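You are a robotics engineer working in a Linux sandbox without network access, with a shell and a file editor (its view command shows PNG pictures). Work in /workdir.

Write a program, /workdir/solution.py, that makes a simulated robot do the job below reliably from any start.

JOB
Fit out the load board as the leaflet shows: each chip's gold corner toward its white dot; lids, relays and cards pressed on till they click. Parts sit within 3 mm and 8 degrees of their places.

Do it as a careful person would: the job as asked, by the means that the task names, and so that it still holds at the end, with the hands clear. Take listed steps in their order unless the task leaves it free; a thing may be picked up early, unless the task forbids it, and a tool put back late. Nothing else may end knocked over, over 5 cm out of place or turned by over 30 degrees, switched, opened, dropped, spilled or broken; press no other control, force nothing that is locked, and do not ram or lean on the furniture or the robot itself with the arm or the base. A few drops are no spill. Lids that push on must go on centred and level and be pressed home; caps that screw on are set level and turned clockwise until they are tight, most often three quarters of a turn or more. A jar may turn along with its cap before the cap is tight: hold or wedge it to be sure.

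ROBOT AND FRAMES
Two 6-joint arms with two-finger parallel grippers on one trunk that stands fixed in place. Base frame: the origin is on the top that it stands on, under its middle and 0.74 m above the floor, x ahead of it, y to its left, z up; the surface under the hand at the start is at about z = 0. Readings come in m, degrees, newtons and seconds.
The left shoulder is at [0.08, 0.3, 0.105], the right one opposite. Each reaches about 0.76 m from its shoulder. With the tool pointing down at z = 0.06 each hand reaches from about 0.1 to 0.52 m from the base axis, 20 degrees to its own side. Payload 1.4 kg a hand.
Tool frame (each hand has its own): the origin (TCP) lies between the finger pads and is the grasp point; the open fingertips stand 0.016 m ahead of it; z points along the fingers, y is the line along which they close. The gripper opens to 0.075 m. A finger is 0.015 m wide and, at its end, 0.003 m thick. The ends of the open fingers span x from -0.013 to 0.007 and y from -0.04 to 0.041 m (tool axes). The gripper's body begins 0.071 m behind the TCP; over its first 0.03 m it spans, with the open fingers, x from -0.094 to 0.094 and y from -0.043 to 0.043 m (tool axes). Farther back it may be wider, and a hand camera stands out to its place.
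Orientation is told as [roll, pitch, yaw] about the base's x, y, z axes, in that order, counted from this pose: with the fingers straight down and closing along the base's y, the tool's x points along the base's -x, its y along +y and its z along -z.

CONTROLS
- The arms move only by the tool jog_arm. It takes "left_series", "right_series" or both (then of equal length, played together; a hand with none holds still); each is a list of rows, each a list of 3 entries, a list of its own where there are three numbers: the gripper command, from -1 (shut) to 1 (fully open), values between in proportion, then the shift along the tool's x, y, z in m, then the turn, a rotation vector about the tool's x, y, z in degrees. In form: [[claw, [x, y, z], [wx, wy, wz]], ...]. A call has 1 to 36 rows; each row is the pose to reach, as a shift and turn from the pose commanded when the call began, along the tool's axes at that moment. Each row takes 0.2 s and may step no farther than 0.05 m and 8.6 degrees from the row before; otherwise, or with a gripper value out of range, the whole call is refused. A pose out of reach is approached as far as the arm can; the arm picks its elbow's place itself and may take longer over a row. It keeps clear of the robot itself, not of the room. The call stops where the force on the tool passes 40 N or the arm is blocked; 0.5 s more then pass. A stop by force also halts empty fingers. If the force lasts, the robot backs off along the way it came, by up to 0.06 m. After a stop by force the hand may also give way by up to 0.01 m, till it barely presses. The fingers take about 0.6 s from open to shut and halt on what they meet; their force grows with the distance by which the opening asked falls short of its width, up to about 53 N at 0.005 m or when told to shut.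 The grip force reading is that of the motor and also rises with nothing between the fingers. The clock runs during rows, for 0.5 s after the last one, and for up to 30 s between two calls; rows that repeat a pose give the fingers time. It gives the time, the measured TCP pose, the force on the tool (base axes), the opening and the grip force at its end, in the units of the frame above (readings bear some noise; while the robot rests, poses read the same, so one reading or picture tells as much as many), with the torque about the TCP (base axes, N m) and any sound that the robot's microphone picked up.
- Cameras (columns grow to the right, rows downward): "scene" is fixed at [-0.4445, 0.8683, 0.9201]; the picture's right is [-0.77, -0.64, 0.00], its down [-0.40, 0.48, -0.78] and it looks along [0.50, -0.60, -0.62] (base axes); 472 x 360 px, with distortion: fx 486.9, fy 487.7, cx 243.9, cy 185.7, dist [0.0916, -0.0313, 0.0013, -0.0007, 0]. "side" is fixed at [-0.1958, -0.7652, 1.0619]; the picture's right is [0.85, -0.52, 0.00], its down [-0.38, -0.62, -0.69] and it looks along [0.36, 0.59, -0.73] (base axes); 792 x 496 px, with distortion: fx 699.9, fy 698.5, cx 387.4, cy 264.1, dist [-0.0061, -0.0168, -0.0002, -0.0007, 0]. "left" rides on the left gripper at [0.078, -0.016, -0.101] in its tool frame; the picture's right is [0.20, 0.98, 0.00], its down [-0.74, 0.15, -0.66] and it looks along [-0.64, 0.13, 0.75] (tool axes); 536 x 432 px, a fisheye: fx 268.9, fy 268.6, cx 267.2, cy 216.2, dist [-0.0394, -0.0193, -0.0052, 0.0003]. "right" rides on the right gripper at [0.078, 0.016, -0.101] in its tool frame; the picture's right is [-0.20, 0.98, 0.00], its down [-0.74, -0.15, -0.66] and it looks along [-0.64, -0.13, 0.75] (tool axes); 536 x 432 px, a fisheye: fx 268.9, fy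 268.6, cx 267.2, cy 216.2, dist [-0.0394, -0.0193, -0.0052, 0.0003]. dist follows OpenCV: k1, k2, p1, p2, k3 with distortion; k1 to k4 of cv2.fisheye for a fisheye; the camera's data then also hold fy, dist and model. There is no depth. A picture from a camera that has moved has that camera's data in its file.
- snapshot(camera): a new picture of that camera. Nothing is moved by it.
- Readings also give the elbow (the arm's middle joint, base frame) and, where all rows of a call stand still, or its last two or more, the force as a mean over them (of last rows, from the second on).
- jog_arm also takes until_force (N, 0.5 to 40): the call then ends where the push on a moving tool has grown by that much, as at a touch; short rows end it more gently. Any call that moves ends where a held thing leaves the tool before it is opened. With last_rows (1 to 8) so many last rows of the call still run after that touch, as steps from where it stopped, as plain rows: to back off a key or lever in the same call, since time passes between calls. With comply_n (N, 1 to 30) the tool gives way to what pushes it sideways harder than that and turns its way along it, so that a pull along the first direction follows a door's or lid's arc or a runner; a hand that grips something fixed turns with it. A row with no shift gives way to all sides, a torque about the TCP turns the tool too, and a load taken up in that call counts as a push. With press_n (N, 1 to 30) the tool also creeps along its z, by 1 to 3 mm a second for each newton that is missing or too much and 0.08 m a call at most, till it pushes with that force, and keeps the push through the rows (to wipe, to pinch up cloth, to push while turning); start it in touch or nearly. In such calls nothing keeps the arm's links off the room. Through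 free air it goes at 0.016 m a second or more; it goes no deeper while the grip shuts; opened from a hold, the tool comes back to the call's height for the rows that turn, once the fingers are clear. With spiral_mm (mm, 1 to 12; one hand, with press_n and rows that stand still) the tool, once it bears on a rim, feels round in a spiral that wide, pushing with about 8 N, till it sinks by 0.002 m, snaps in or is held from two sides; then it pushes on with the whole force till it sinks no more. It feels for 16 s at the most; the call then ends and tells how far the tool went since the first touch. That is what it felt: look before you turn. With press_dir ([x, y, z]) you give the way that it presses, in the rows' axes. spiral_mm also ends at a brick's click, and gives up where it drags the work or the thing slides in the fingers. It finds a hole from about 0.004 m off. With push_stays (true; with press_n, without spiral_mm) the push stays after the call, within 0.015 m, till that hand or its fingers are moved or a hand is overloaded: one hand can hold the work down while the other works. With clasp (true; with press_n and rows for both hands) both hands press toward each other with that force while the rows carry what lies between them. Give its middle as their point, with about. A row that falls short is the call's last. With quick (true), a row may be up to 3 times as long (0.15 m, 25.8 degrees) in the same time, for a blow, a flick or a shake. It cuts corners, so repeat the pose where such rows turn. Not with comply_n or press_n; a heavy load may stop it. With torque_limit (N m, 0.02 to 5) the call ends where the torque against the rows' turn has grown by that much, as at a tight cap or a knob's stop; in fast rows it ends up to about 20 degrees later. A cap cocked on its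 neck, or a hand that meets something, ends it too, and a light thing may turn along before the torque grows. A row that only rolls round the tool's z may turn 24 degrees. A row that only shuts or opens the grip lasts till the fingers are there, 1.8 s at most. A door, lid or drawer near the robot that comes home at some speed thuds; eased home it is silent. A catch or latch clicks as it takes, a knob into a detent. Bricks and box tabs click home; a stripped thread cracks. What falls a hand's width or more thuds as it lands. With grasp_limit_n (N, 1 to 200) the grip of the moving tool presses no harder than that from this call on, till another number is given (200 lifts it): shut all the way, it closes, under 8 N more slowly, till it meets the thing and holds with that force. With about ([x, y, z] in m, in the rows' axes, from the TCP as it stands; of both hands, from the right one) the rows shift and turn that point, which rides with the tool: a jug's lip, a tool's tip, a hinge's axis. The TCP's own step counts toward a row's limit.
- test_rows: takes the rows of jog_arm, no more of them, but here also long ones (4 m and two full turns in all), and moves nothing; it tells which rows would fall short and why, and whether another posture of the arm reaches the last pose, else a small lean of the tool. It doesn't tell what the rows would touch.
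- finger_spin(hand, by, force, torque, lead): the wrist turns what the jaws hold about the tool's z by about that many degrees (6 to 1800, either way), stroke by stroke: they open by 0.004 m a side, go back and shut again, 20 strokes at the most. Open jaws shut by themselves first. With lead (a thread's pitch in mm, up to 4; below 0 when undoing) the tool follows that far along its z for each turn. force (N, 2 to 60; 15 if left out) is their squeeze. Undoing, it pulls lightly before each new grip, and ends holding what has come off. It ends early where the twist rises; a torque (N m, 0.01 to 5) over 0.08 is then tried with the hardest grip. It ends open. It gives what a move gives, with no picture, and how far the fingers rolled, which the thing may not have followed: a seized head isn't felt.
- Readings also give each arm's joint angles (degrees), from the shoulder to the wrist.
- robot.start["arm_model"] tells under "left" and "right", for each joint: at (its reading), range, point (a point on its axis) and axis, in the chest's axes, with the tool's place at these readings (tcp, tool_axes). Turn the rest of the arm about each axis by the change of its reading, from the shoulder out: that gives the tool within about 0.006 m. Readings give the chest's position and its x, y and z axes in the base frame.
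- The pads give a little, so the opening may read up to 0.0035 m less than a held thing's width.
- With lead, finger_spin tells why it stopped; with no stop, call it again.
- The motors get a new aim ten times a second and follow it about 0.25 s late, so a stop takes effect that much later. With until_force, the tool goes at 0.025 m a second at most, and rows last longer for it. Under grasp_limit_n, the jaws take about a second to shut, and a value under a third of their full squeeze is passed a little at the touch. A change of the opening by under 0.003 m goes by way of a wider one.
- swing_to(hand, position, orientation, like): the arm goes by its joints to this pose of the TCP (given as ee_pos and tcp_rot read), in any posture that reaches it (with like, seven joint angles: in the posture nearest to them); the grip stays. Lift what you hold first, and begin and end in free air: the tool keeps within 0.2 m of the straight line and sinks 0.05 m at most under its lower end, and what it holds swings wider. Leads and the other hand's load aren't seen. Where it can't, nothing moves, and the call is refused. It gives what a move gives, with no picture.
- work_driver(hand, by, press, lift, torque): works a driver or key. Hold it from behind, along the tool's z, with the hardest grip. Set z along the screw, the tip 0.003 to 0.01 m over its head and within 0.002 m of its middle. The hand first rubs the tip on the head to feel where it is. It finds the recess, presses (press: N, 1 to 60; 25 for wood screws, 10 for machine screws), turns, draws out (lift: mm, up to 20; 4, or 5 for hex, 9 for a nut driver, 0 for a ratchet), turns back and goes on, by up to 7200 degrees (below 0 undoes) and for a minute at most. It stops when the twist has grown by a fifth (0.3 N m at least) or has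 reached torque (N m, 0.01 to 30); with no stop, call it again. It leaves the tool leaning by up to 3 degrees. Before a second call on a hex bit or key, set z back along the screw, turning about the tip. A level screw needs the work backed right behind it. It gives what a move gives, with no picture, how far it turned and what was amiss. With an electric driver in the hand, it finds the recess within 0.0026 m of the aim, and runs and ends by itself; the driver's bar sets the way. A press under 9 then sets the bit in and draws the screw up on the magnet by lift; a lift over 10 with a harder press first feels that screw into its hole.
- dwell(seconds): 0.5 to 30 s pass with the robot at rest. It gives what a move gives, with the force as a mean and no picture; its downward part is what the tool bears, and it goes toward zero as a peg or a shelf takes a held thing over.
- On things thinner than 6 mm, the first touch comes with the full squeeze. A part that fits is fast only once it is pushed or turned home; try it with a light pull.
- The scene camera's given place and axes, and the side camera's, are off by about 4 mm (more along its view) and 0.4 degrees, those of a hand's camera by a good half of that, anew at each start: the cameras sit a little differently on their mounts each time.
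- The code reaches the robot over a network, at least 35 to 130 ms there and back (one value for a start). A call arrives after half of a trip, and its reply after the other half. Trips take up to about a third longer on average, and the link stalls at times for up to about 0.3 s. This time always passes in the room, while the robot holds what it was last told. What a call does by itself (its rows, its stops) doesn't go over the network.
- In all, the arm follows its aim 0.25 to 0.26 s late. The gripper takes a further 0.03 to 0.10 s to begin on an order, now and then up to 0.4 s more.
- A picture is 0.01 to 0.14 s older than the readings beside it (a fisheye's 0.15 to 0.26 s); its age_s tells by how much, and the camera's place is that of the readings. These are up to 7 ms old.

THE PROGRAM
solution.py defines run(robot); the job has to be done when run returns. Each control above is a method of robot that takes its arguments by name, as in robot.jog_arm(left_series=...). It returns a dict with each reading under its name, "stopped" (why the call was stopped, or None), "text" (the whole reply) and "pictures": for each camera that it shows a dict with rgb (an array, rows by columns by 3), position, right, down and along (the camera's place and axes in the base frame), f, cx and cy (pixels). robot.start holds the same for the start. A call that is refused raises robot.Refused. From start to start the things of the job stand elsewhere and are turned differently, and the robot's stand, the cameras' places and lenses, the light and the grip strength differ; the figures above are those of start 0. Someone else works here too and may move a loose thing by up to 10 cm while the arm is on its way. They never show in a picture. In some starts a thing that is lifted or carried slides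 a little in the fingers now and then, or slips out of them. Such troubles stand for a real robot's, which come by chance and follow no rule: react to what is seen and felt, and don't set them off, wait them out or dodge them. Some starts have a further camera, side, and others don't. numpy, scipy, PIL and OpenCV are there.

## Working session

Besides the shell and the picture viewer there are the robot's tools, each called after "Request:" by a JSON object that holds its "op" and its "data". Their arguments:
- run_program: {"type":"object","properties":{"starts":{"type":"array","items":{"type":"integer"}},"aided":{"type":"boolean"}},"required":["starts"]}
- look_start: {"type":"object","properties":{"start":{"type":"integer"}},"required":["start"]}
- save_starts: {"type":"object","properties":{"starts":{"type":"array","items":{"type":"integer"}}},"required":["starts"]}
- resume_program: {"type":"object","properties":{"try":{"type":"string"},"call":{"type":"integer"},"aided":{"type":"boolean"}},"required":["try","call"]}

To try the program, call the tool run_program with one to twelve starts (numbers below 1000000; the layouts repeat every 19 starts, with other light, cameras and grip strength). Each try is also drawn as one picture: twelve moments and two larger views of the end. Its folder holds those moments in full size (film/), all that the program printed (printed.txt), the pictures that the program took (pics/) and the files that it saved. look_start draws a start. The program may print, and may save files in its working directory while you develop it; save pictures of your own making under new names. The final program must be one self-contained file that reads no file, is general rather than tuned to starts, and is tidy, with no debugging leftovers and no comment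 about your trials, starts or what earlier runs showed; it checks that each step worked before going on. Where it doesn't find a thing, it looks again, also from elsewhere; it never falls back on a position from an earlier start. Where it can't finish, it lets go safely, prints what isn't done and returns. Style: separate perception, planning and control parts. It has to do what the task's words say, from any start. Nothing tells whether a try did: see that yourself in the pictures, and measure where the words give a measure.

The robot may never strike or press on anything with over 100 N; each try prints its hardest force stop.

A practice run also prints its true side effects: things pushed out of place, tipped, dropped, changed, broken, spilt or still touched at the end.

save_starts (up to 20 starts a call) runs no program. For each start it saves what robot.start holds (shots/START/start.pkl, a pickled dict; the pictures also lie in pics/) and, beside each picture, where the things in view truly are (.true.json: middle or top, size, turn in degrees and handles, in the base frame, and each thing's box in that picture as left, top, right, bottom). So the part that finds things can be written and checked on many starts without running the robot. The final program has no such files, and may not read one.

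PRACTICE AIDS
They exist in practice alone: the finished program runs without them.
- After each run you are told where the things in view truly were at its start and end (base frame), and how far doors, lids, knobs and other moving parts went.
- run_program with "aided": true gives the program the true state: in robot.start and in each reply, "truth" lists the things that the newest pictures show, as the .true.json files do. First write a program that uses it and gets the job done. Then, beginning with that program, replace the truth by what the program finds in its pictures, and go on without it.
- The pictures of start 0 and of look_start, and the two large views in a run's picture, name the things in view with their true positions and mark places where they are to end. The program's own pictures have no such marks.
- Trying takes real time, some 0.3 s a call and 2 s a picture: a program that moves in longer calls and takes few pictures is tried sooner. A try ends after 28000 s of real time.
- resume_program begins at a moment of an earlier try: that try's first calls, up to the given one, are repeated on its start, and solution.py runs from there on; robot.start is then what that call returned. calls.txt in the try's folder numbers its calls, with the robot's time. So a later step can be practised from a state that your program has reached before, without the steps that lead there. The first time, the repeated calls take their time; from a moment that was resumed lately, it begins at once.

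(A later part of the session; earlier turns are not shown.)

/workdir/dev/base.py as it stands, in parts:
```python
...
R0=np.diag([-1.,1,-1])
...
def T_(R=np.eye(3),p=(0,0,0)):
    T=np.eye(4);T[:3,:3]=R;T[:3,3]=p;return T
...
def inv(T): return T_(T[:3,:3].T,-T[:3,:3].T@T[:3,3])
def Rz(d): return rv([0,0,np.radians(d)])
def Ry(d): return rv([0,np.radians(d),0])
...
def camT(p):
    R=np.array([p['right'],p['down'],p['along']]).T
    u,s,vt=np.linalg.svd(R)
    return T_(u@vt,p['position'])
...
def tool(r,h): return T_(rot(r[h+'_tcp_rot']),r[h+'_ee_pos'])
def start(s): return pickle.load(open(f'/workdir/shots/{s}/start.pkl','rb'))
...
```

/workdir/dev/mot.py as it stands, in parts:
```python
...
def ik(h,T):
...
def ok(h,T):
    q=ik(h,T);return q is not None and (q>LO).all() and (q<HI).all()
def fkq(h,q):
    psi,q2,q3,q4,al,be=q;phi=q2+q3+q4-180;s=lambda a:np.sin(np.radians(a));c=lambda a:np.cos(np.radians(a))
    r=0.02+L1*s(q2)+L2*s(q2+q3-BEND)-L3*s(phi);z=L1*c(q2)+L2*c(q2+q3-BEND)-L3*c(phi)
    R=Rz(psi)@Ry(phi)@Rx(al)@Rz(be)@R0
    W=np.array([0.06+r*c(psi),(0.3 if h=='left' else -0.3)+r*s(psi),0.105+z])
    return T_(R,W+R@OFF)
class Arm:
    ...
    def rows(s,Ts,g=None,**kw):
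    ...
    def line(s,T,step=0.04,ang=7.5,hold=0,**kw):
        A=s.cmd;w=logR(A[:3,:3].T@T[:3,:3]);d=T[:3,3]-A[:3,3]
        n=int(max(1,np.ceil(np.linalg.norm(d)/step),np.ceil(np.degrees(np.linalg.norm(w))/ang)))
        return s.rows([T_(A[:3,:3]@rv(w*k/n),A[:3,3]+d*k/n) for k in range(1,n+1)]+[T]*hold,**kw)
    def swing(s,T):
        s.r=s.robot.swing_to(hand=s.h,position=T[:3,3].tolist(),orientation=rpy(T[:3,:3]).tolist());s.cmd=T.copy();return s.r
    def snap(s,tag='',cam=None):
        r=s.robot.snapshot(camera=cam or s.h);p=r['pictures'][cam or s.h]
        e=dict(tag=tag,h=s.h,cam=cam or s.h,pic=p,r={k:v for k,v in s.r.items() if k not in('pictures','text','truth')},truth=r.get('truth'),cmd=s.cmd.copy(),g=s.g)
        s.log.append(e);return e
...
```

View /workdir/v/a.png

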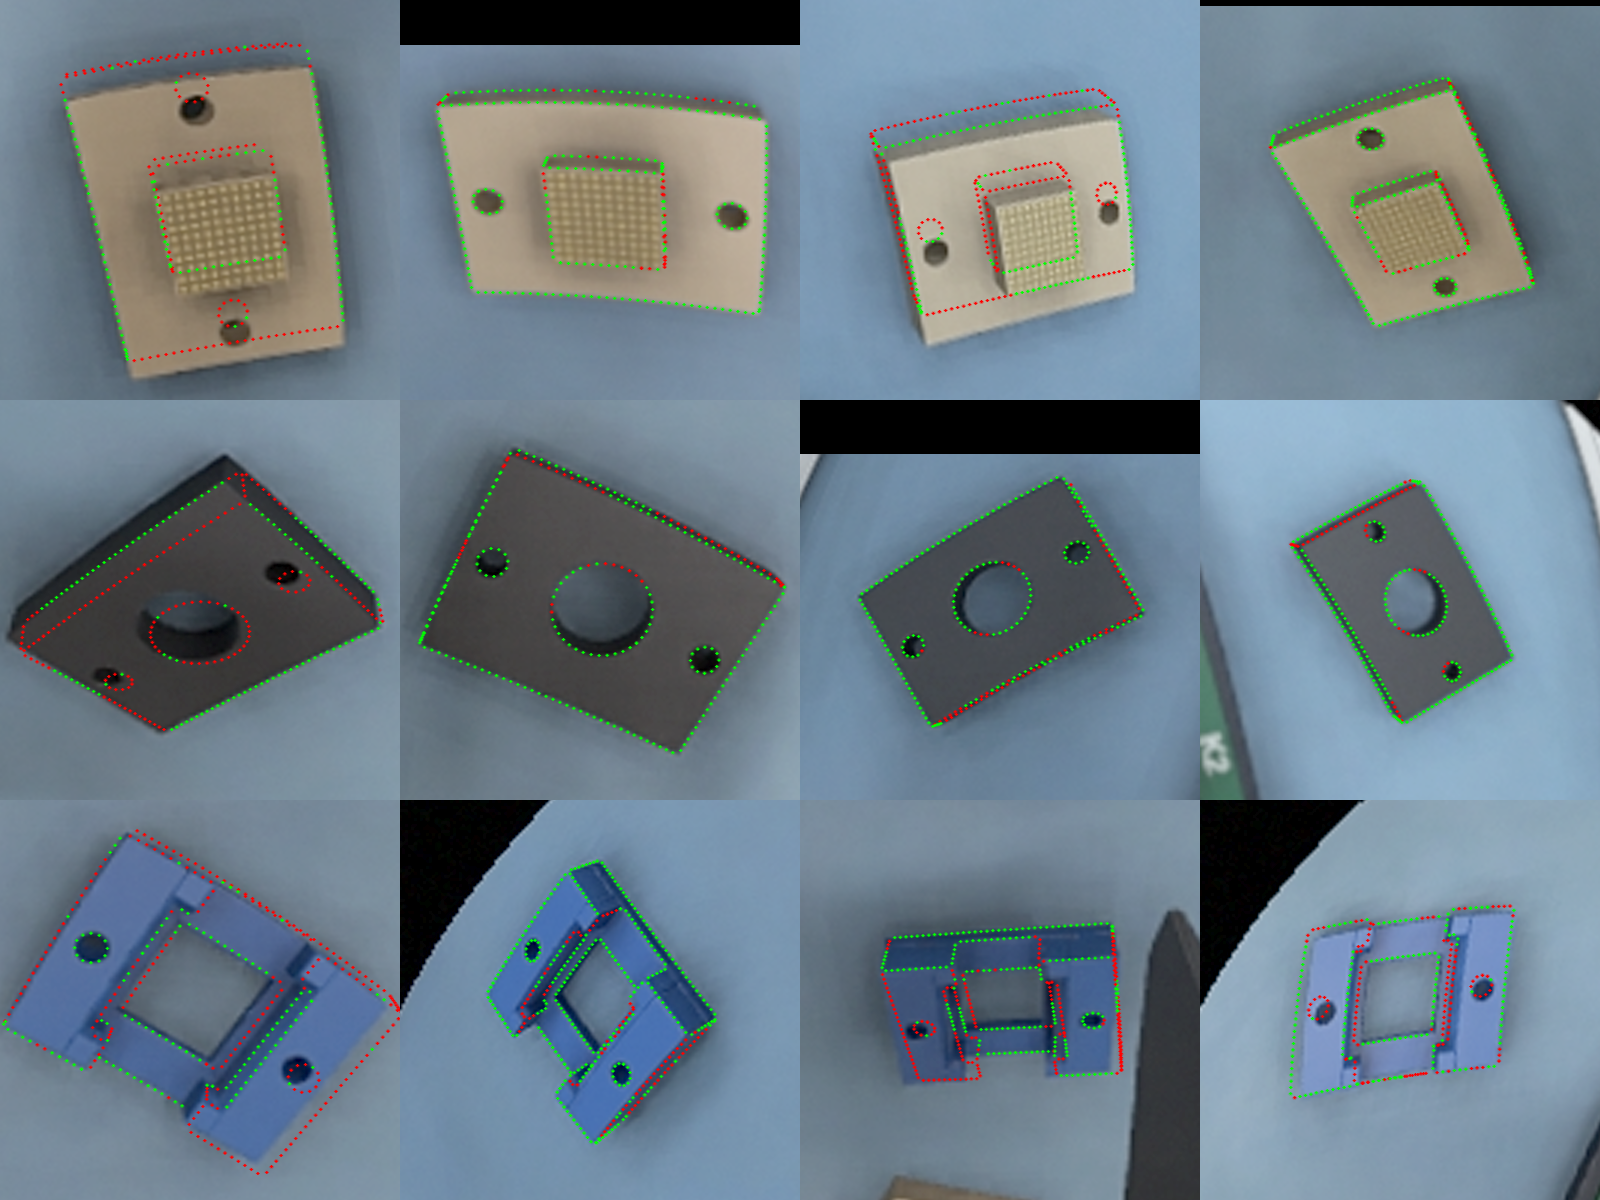

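View /workdir/v/b.png

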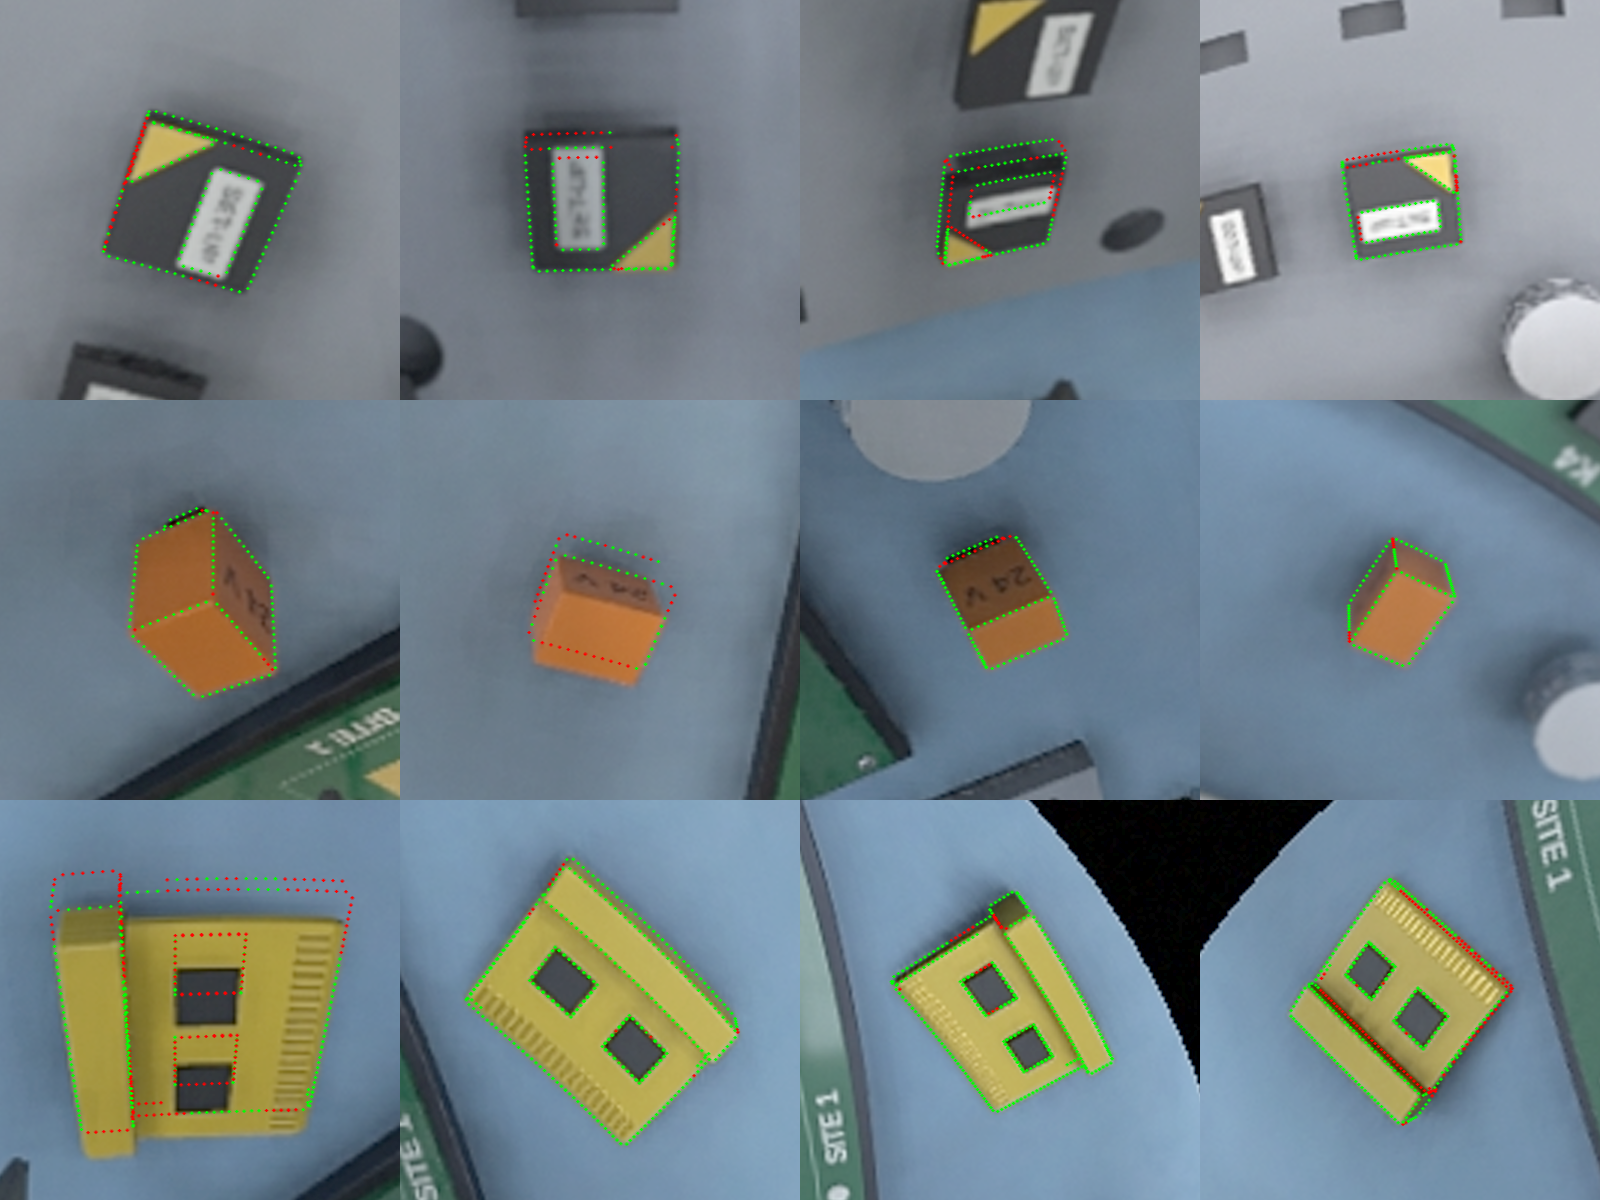

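```bash
cd /workdir/dev; cat > ../solution.py <<'EOF'
import sys; sys.path.insert(0,'/workdir/dev')
from mot import *
def run(robot):
    log=[];t0=time.time()
    A={h:Arm(robot,h,log) for h in('left','right')}
    tr=robot.start['truth']
    CAM={h:inv(tool(robot.start,h))@camT(robot.start['pictures'][h]) for h in A}
    def park(h): A[h].swing(fkq(h,[35 if h=='left' else -35,0,100,70,0,0]))
    def go(h,T,tag,cam=None):
        if not ok(h,T): print('no',tag,ik(h,T));return False
        try: A[h].swing(T)
        except robot.Refused as e: print(tag,e);return False
        A[h].rows([T]);A[h].snap(tag,cam);return True
    for h in A: park(h)
    for h in A:
        a=A[h];sg=1 if h=='left' else -1
        a.swing(fkq(h,[0,-10,100,25,0,0]))
        for g in(1,0.5,0,-0.5,-0.95):
            a.rows([a.cmd]*3,g=g);a.snap('grip')
        a.rows([a.cmd]*3,g=1);park(h)
    if abs(tr[0]['centre'][0]-0.338)<1e-4:
        go('right',T_(Rz(75)@Ry(-50)@R0,[0.25,-0.06,0.14]),'x')
        for yaw in(0,-90,-45,40):
            go('left',T_(Rz(yaw)@R0,[0.25,0.12,0.075]),'gripper','right');log[-1]['r']=dict(A['left'].r,pictures=None)
        park('left');park('right')
        for y,z,p in((0.15,0.17,-50),(0.0,0.17,-50),(0.15,0.10,-40),(0.02,0.10,-40)):
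            go('left',T_(Ry(p)@R0,[0.47+z*0.25,y,z+0.03]),'leaflet')
        park('left')
    if abs(tr[0]['centre'][0]-0.338)<1e-4 or abs(tr[0]['centre'][0]-0.417)<1e-4 or abs(tr[0]['centre'][0]-0.285)<1e-4:
      chips=[t for t in tr if 'set-up' in t['name']]
      for t in tr+[dict(name='pins',centre=list(np.array(chips[0]['centre'])+[-0.03,0.23+0.044,0]))]:
        P=np.array(t['centre']);h='left' if P[1]>0 else 'right';n=0
        y0=np.degrees(np.arctan2(P[1]-(0.3 if h=='left' else -0.3),P[0]-0.06))
        for dy in(0,35,-35,70,-70):
            T=T_(Rz(y0+dy)@Ry(-42)@R0,np.r_[P[:2],0.072]+Rz(y0+dy)@[0.01,0,0])
            if not ok(h,T) or T[0,3]>0.46 or n>=2 or T[0,3]<0.14: continue
            C=T@CAM[h]
            if np.hypot(C[0,3]-0.06,abs(C[1,3])-0.3)<0.17: continue
            U=T.copy();U[2,3]+=0.04
            try: A[h].swing(U)
            except robot.Refused: continue
            A[h].line(T,hold=1);A[h].snap(t['name']);log[-1]['P']=P;A[h].line(U);n+=1
        if n: park(h)
    pickle.dump(log,open('log.pkl','wb'));print('T1',time.time()-t0,len(log))
EOF
```

```text
(no output)
```

Request:
{"op": "run_program", "data": {"starts": [0,1,17,7], "aided": true}}

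```text
start 0: the program ran to its end; ended at 132 s after 157 calls; force stops 0; side effects: none; picture: runs/006_start0/film.png
truly, at the start (base frame, m): contact block middle [0.338, 0.319, 0.009], turned 77.0 degrees; chip nest middle [0.203, 0.335, 0.007], turned 176.0 degrees; set-up chip middle [0.297, -0.158, 0.025], turned -90.0 degrees; heat sink middle [0.4, 0.066, 0.014], turned -156.0 degrees; contact block middle [0.415, 0.371, 0.009], turned -126.0 degrees; chip nest middle [0.301, 0.426, 0.007], turned -47.0 degrees; set-up chip middle [0.297, -0.206, 0.025], turned 0.0 degrees; heat sink middle [0.48, -0.26, 0.014], turned 57.0 degrees; socket lid middle [0.533, 0.397, 0.005], turned 100.0 degrees; socket lid middle [0.421, 0.16, 0.005], turned 45.0 degrees; orange relay middle [0.397, 0.003, 0.015], turned 2.0 degrees; white relay middle [0.444, -0.178, 0.015], turned 2.0 degrees; orange relay middle [0.137, -0.187, 0.015], turned -104.0 degrees; orange relay middle [0.566, -0.146, 0.015], turned -38.0 degrees; red plug-in card middle [0.153, -0.292, 0.004], turned 37.0 degrees; yellow plug-in card middle [0.176, 0.098, 0.004], turned -149.0 degrees
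truly, at the end (base frame, m): contact block middle [0.267, 0.334, 0.009], turned 69.0 degrees; chip nest middle [0.203, 0.335, 0.007], turned 176.0 degrees; set-up chip middle [0.297, -0.158, 0.025], turned -90.0 degrees; heat sink middle [0.4, 0.066, 0.014], turned -156.0 degrees; contact block middle [0.415, 0.371, 0.009], turned -126.0 degrees; chip nest middle [0.301, 0.426, 0.007], turned -47.0 degrees; set-up chip middle [0.297, -0.206, 0.025], turned 0.0 degrees; heat sink middle [0.48, -0.26, 0.014], turned 57.0 degrees; socket lid middle [0.533, 0.397, 0.005], turned 100.0 degrees; socket lid middle [0.421, 0.16, 0.005], turned 45.0 degrees; orange relay middle [0.397, 0.003, 0.015], turned 2.0 degrees; white relay middle [0.444, -0.178, 0.015], turned 2.0 degrees; orange relay middle [0.137, -0.187, 0.015], turned -104.0 degrees; orange relay middle [0.566, -0.146, 0.015], turned -38.0 degrees; red plug-in card middle [0.153, -0.292, 0.004], turned 37.0 degrees; yellow plug-in card middle [0.176, 0.098, 0.004], turned -149.0 degrees
T1 189.32672500610352 41

start 1: the program ran to its end; ended at 114 s after 132 calls; force stops 0; side effects: none; picture: runs/006_start1/film.png
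truly, at the start (base frame, m): contact block middle [0.285, 0.311, 0.009], turned 99.0 degrees; chip nest middle [0.142, 0.125, 0.007], turned -151.0 degrees; set-up chip middle [0.297, -0.258, 0.025], turned -90.0 degrees; heat sink middle [0.392, -0.121, 0.014], turned -3.0 degrees; contact block middle [0.187, 0.321, 0.009], turned 45.0 degrees; chip nest middle [0.39, 0.371, 0.007], turned 82.0 degrees; set-up chip middle [0.297, -0.306, 0.025], turned 0.0 degrees; heat sink middle [0.161, -0.345, 0.014], turned 141.0 degrees; socket lid middle [0.412, 0.022, 0.005], turned -71.0 degrees; socket lid middle [0.305, 0.207, 0.005], turned 162.0 degrees; orange relay middle [0.538, -0.315, 0.015], turned 60.0 degrees; white relay middle [0.181, -0.27, 0.015], turned -87.0 degrees; orange relay middle [0.089, -0.112, 0.015], turned -18.0 degrees; orange relay middle [0.262, -0.403, 0.015], turned 134.0 degrees; red plug-in card middle [0.352, -0.412, 0.004], turned -17.0 degrees; yellow plug-in card middle [0.149, -0.114, 0.004], turned 75.0 degrees
truly, at the end (base frame, m): contact block middle [0.285, 0.311, 0.009], turned 99.0 degrees; chip nest middle [0.142, 0.125, 0.007], turned -151.0 degrees; set-up chip middle [0.297, -0.258, 0.025], turned -90.0 degrees; heat sink middle [0.392, -0.121, 0.014], turned -3.0 degrees; contact block middle [0.187, 0.321, 0.009], turned 45.0 degrees; chip nest middle [0.39, 0.371, 0.007], turned 82.0 degrees; set-up chip middle [0.297, -0.306, 0.025], turned 0.0 degrees; heat sink middle [0.161, -0.345, 0.014], turned 141.0 degrees; socket lid middle [0.412, 0.022, 0.005], turned -71.0 degrees; socket lid middle [0.305, 0.207, 0.005], turned 162.0 degrees; orange relay middle [0.538, -0.315, 0.015], turned 60.0 degrees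; white relay middle [0.181, -0.27, 0.015], turned -87.0 degrees; orange relay middle [0.089, -0.112, 0.015], turned -18.0 degrees; orange relay middle [0.262, -0.403, 0.015], turned 134.0 degrees; red plug-in card middle [0.352, -0.412, 0.004], turned -17.0 degrees; yellow plug-in card middle [0.149, -0.114, 0.004], turned 75.0 degrees
T1 159.20989084243774 33

start 17: the program ran to its end; ended at 121 s after 141 calls; force stops 0; side effects: none; picture: runs/006_start17/film.png
truly, at the start (base frame, m): contact block middle [0.417, 0.363, 0.009], turned 115.0 degrees; chip nest middle [0.226, 0.694, 0.007], turned 41.0 degrees; set-up chip middle [0.289, 0.128, 0.025], turned -89.0 degrees; heat sink middle [0.267, -0.03, 0.014], turned 11.0 degrees; contact block middle [0.112, 0.688, 0.009], turned 141.0 degrees; chip nest middle [0.143, 0.538, 0.007], turned 170.0 degrees; set-up chip middle [0.29, 0.08, 0.025], turned 1.0 degrees; heat sink middle [0.39, 0.201, 0.014], turned 37.0 degrees; socket lid middle [0.431, 0.562, 0.005], turned 64.0 degrees; socket lid middle [0.13, 0.426, 0.005], turned 21.0 degrees; orange relay middle [0.447, 0.086, 0.011], turned 51.0 degrees; white relay middle [0.433, 0.151, 0.008], turned 76.0 degrees; orange relay middle [0.163, 0.157, 0.015], turned -111.0 degrees; orange relay middle [0.157, 0.34, 0.015], turned -106.0 degrees; red plug-in card middle [0.195, 0.015, 0.004], turned -163.0 degrees; yellow plug-in card middle [0.511, 0.058, 0.004], turned 148.0 degrees
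truly, at the end (base frame, m): contact block middle [0.417, 0.363, 0.009], turned 115.0 degrees; chip nest middle [0.226, 0.694, 0.007], turned 41.0 degrees; set-up chip middle [0.289, 0.128, 0.025], turned -89.0 degrees; heat sink middle [0.267, -0.03, 0.014], turned 11.0 degrees; contact block middle [0.112, 0.688, 0.009], turned 141.0 degrees; chip nest middle [0.143, 0.538, 0.007], turned 170.0 degrees; set-up chip middle [0.29, 0.08, 0.025], turned 1.0 degrees; heat sink middle [0.39, 0.201, 0.014], turned 37.0 degrees; socket lid middle [0.431, 0.562, 0.005], turned 64.0 degrees; socket lid middle [0.13, 0.426, 0.005], turned 21.0 degrees; orange relay middle [0.447, 0.086, 0.011], turned 51.0 degrees; white relay middle [0.433, 0.151, 0.008], turned 76.0 degrees; orange relay middle [0.163, 0.157, 0.015], turned -111.0 degrees; orange relay middle [0.157, 0.34, 0.015], turned -106.0 degrees; red plug-in card middle [0.195, 0.015, 0.004], turned -163.0 degrees; yellow plug-in card middle [0.511, 0.058, 0.004], turned 148.0 degrees
T1 168.71130084991455 35

start 7: the program ran to its end; ended at 26 s after 28 calls; force stops 0; side effects: none; picture: runs/006_start7/film.png
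truly, at the start (base frame, m): contact block middle [0.444, 0.154, 0.009], turned 101.0 degrees; chip nest middle [0.259, 0.327, 0.007], turned -64.0 degrees; set-up chip middle [0.301, -0.143, 0.025], turned -91.0 degrees; heat sink middle [0.459, -0.188, 0.014], turned -79.0 degrees; contact block middle [0.334, 0.444, 0.009], turned -28.0 degrees; chip nest middle [0.173, 0.332, 0.007], turned 100.0 degrees; set-up chip middle [0.301, -0.191, 0.025], turned -1.0 degrees; heat sink middle [0.348, -0.105, 0.018], turned 13.0 degrees; socket lid middle [0.38, 0.363, 0.005], turned 141.0 degrees; socket lid middle [0.496, 0.336, 0.005], turned -73.0 degrees; orange relay middle [0.181, -0.073, 0.015], turned -60.0 degrees; white relay middle [0.138, -0.123, 0.015], turned -116.0 degrees; orange relay middle [0.431, 0.011, 0.015], turned -96.0 degrees; orange relay middle [0.347, -0.289, 0.015], turned 119.0 degrees; red plug-in card middle [0.113, 0.006, 0.004], turned 0.0 degrees; yellow plug-in card middle [0.414, -0.057, 0.011], turned -90.0 degrees
truly, at the end (base frame, m): contact block middle [0.444, 0.154, 0.009], turned 101.0 degrees; chip nest middle [0.259, 0.327, 0.007], turned -64.0 degrees; set-up chip middle [0.301, -0.143, 0.025], turned -91.0 degrees; heat sink middle [0.459, -0.188, 0.014], turned -79.0 degrees; contact block middle [0.334, 0.444, 0.009], turned -28.0 degrees; chip nest middle [0.173, 0.332, 0.007], turned 100.0 degrees; set-up chip middle [0.301, -0.191, 0.025], turned -1.0 degrees; heat sink middle [0.348, -0.105, 0.018], turned 13.0 degrees; socket lid middle [0.38, 0.363, 0.005], turned 141.0 degrees; socket lid middle [0.496, 0.336, 0.005], turned -73.0 degrees; orange relay middle [0.181, -0.073, 0.015], turned -60.0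 degrees; white relay middle [0.138, -0.123, 0.015], turned -116.0 degrees; orange relay middle [0.431, 0.011, 0.015], turned -96.0 degrees; orange relay middle [0.347, -0.289, 0.015], turned 119.0 degrees; red plug-in card middle [0.113, 0.006, 0.004], turned 0.0 degrees; yellow plug-in card middle [0.414, -0.057, 0.011], turned -90.0 degrees
T1 35.748157262802124 10
```

```bash
cd /workdir; ls; ls dev v runs; wc -l dev/*.py; cat dev/base.py dev/mot.py dev/viz.py
```

```text
dev
pics
runs
shots
solution.py
start0
v
dev:
__pycache__
all.pkl
b1.pkl
b1.py
b2.py
b3.py
b4.py
b5.py
b6.py
base.py
cal0.pkl
cal1.pkl
cal11.pkl
cal13.pkl
cal18.pkl
cal7.pkl
edge.py
mot.py
p1.py
p2.py
viz.py

runs:
002_start1
003_start0
004_start0
004_start11
005_start0
005_start1
005_start11
005_start13
005_start18
005_start7
006_start0
006_start1
006_start17
006_start7

v:
a.png
a0.png
a005.png
a007.png
a009.png
a1.png
b.png
b0.png
b1.png
c.png
m_block.png
m_card.png
m_chip.png
m_lid.png
m_nest.png
m_relay.png
side0.png
side1.png
side2.png
side3.png
side4.png
   45 dev/b1.py
   22 dev/b2.py
   48 dev/b3.py
   39 dev/b4.py
   28 dev/b5.py
   14 dev/b6.py
   53 dev/base.py
  124 dev/edge.py
   49 dev/mot.py
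   15 dev/p1.py
   73 dev/p2.py
   28 dev/viz.py
  538 total
import numpy as np, cv2, pickle, json
from scipy.spatial.transform import Rotation as Rot
R0=np.diag([-1.,1,-1])
def rot(rpy): return Rot.from_euler('xyz',rpy,degrees=True).as_matrix()@R0
def rpy(R): return Rot.from_matrix(R@R0).as_euler('xyz',degrees=True)
def T_(R=np.eye(3),p=(0,0,0)):
    T=np.eye(4);T[:3,:3]=R;T[:3,3]=p;return T
def rv(v): return cv2.Rodrigues(np.asarray(v,float))[0]
def logR(R): return Rot.from_matrix(R).as_rotvec()
def inv(T): return T_(T[:3,:3].T,-T[:3,:3].T@T[:3,3])
def Rz(d): return rv([0,0,np.radians(d)])
def Ry(d): return rv([0,np.radians(d),0])
def Rx(d): return rv([np.radians(d),0,0])
def app(T,P): return np.asarray(P)@T[:3,:3].T+T[:3,3]
def camT(p):
    R=np.array([p['right'],p['down'],p['along']]).T
    u,s,vt=np.linalg.svd(R)
    return T_(u@vt,p['position'])
def proj(p,X):
    X=np.asarray(X,float);d=p['dist']
    if p['model']=='fisheye':
        r=np.hypot(X[...,0],X[...,1])+1e-12;th=np.arctan2(r,X[...,2]);t2=th*th
        s=th*(1+t2*(d[0]+t2*(d[1]+t2*(d[2]+t2*d[3]))))/r
        x,y=X[...,0]*s,X[...,1]*s
    else:
        a,b=X[...,0]/X[...,2],X[...,1]/X[...,2];r2=a*a+b*b
        k=1+r2*(d[0]+r2*(d[1]+r2*d[4]))
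        x=a*k+2*d[2]*a*b+d[3]*(r2+2*a*a);y=b*k+d[2]*(r2+2*b*b)+2*d[3]*a*b
    return np.stack([p['f']*x+p['cx'],p['fy']*y+p['cy']],-1)
def ray(p,uv):
    uv=np.asarray(uv,float);d=p['dist']
    x=(uv[...,0]-p['cx'])/p['f'];y=(uv[...,1]-p['cy'])/p['fy']
    if p['model']=='fisheye':
        r=np.hypot(x,y)+1e-12;th=r.copy()
        for _ in range(10):
            t2=th*th;th=r/(1+t2*(d[0]+t2*(d[1]+t2*(d[2]+t2*d[3]))))
        return np.stack([np.sin(th)*x/r,np.sin(th)*y/r,np.cos(th)],-1)
    a,b=x.copy(),y.copy()
    for _ in range(10):
        r2=a*a+b*b;k=1+r2*(d[0]+r2*(d[1]+r2*d[4]))
        a,b=(x-2*d[2]*a*b-d[3]*(r2+2*a*a))/k,(y-d[2]*(r2+2*b*b)-2*d[3]*a*b)/k
    v=np.stack([a,b,np.ones_like(a)],-1);return v/np.linalg.norm(v,axis=-1,keepdims=True)
def fk(m,q,chest=(0,0,0.105)):
    T=np.eye(4)
    for i in range(7):
        a=np.array(m['axis'][i]);
        if not a.any(): continue
        R=rv(a/np.linalg.norm(a)*np.radians(q[i]-m['at'][i]));p=np.array(m['point'][i])
        T=T@T_(R,p-R@p)
    return T_(p=chest)@T@T_(np.array(m['tool_axes']).T,m['tcp'])
def tool(r,h): return T_(rot(r[h+'_tcp_rot']),r[h+'_ee_pos'])
def start(s): return pickle.load(open(f'/workdir/shots/{s}/start.pkl','rb'))
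def truth(s,c='side'): return json.load(open(f'/workdir/shots/{s}/pics/000_{c}.true.json'))['things']
from base import *
import time
L1,L2,L3,OFF=0.264,0.2522,0.074,np.array([0.044,0,0.1664])
BEND=13.76
def ik(h,T):
    R=T[:3,:3];W=T[:3,3]-R@OFF-np.array([0.06,0.3 if h=='left' else -0.3,0.105])
    psi=np.arctan2(W[1],W[0]);A=Rz(-np.degrees(psi))@R@R0
    phi,al,be=Rot.from_matrix(A).as_euler('YXZ')
    r=np.hypot(W[0],W[1])-0.02+L3*np.sin(phi);z=W[2]+L3*np.cos(phi)
    d=np.hypot(r,z);c=(d*d-L1*L1-L2*L2)/(2*L1*L2)
    if abs(c)>1: return None
    e=np.arccos(c);q2=np.arctan2(r,z)-np.arctan2(L2*np.sin(e),L1+L2*c)
    q3=np.degrees(e)+BEND;q2=np.degrees(q2)
    return np.array([np.degrees(psi),q2,q3,np.degrees(phi)+180-q2-q3,np.degrees(al),np.degrees(be)])
LO=np.array([-140,-85,20,-86,-85,-115]);HI=np.array([140,115,172,86.5,85,115])
def ok(h,T):
    q=ik(h,T);return q is not None and (q>LO).all() and (q<HI).all()
def fkq(h,q):
    psi,q2,q3,q4,al,be=q;phi=q2+q3+q4-180;s=lambda a:np.sin(np.radians(a));c=lambda a:np.cos(np.radians(a))
    r=0.02+L1*s(q2)+L2*s(q2+q3-BEND)-L3*s(phi);z=L1*c(q2)+L2*c(q2+q3-BEND)-L3*c(phi)
    R=Rz(psi)@Ry(phi)@Rx(al)@Rz(be)@R0
    W=np.array([0.06+r*c(psi),(0.3 if h=='left' else -0.3)+r*s(psi),0.105+z])
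    return T_(R,W+R@OFF)
class Arm:
    def __init__(s,robot,h,log):
        s.robot=robot;s.h=h;s.r=robot.start;s.cmd=tool(s.r,h);s.g=1.0;s.log=log
    @property
    def T(s): return tool(s.r,s.h)
    def rows(s,Ts,g=None,**kw):
        if g is not None: s.g=g
        for i in range(0,len(Ts),36):
            rows=[]
            for T in Ts[i:i+36]:
                D=inv(s.cmd)@T;rows.append([float(s.g),D[:3,3].tolist(),np.degrees(logR(D[:3,:3])).tolist()])
            s.r=s.robot.jog_arm(**{s.h+'_series':rows},**kw);s.cmd=Ts[i:i+36][-1].copy()
            if s.r['stopped']: print('STOP',s.r['stopped']);break
        return s.r
    def line(s,T,step=0.04,ang=7.5,hold=0,**kw):
        A=s.cmd;w=logR(A[:3,:3].T@T[:3,:3]);d=T[:3,3]-A[:3,3]
        n=int(max(1,np.ceil(np.linalg.norm(d)/step),np.ceil(np.degrees(np.linalg.norm(w))/ang)))
        return s.rows([T_(A[:3,:3]@rv(w*k/n),A[:3,3]+d*k/n) for k in range(1,n+1)]+[T]*hold,**kw)
    def swing(s,T):
        s.r=s.robot.swing_to(hand=s.h,position=T[:3,3].tolist(),orientation=rpy(T[:3,:3]).tolist());s.cmd=T.copy();return s.r
    def snap(s,tag='',cam=None):
        r=s.robot.snapshot(camera=cam or s.h);p=r['pictures'][cam or s.h]
        e=dict(tag=tag,h=s.h,cam=cam or s.h,pic=p,r={k:v for k,v in s.r.items() if k not in('pictures','text','truth')},truth=r.get('truth'),cmd=s.cmd.copy(),g=s.g)
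        s.log.append(e);return e
    def err(s):
        D=s.T;return np.round((D[:3,3]-s.cmd[:3,3])*1000,1),np.round(np.degrees(logR(D[:3,:3]@s.cmd[:3,:3].T)),1)
from base import *
def crop(p,uv,fov=26,n=400,up=None):
    z=ray(p,np.array(uv,float));u=np.array([0,-1.,0]) if up is None else up
    x=np.cross(u,z);x/=np.linalg.norm(x);y=np.cross(z,x)
    g=(np.arange(n)-n/2+.5)/(n/2)*np.tan(np.radians(fov/2))
    X=z+g[None,:,None]*x+g[:,None,None]*y
    m=proj(p,X).astype(np.float32)
    return cv2.remap(p['rgb'][:,:,::-1].copy(),m[...,0],m[...,1],cv2.INTER_CUBIC)
def sheet(ims,cols,name,gamma=1.0):
    h=max(i.shape[0] for i in ims);w=max(i.shape[1] for i in ims)
    rows=(len(ims)+cols-1)//cols;S=np.zeros((rows*h,cols*w,3),np.uint8)
    for k,i in enumerate(ims): S[k//cols*h:k//cols*h+i.shape[0],k%cols*w:k%cols*w+i.shape[1]]=i
    if gamma!=1: S=(255*(S/255.)**gamma).astype(np.uint8)
    cv2.imwrite('/workdir/v/'+name+'.png',S)
def log(run): return pickle.load(open(f'/workdir/runs/{run}/log.pkl','rb'))
def ortho(p,C,x0,x1,y0,y1,z,res=0.0002):
    # image: up=+x, left=+y
    xs=np.arange(x1,x0,-res);ys=np.arange(y1,y0,-res)
    X=np.stack(np.broadcast_arrays(xs[:,None],ys[None,:],z),-1)
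    m=proj(p,app(inv(C),X)).astype(np.float32)
    return cv2.remap(p['rgb'][:,:,::-1].copy(),m[...,0],m[...,1],cv2.INTER_CUBIC)
def grid(im,x1,y1,res,step=0.02):
    im=im.copy()
    for k in range(-50,50):
        v=int(round((x1-k*step)/res));u=int(round((y1-k*step)/res))
        if 0<=v<im.shape[0]: cv2.line(im,(0,v),(12,v),(0,0,255));cv2.putText(im,'%d'%round(k*step*1000),(14,v+4),0,.4,(0,255,255))
        if 0<=u<im.shape[1]: cv2.line(im,(u,0),(u,12),(0,0,255));cv2.putText(im,'%d'%round(k*step*1000),(u-10,24),0,.4,(0,255,255))
    return im
```

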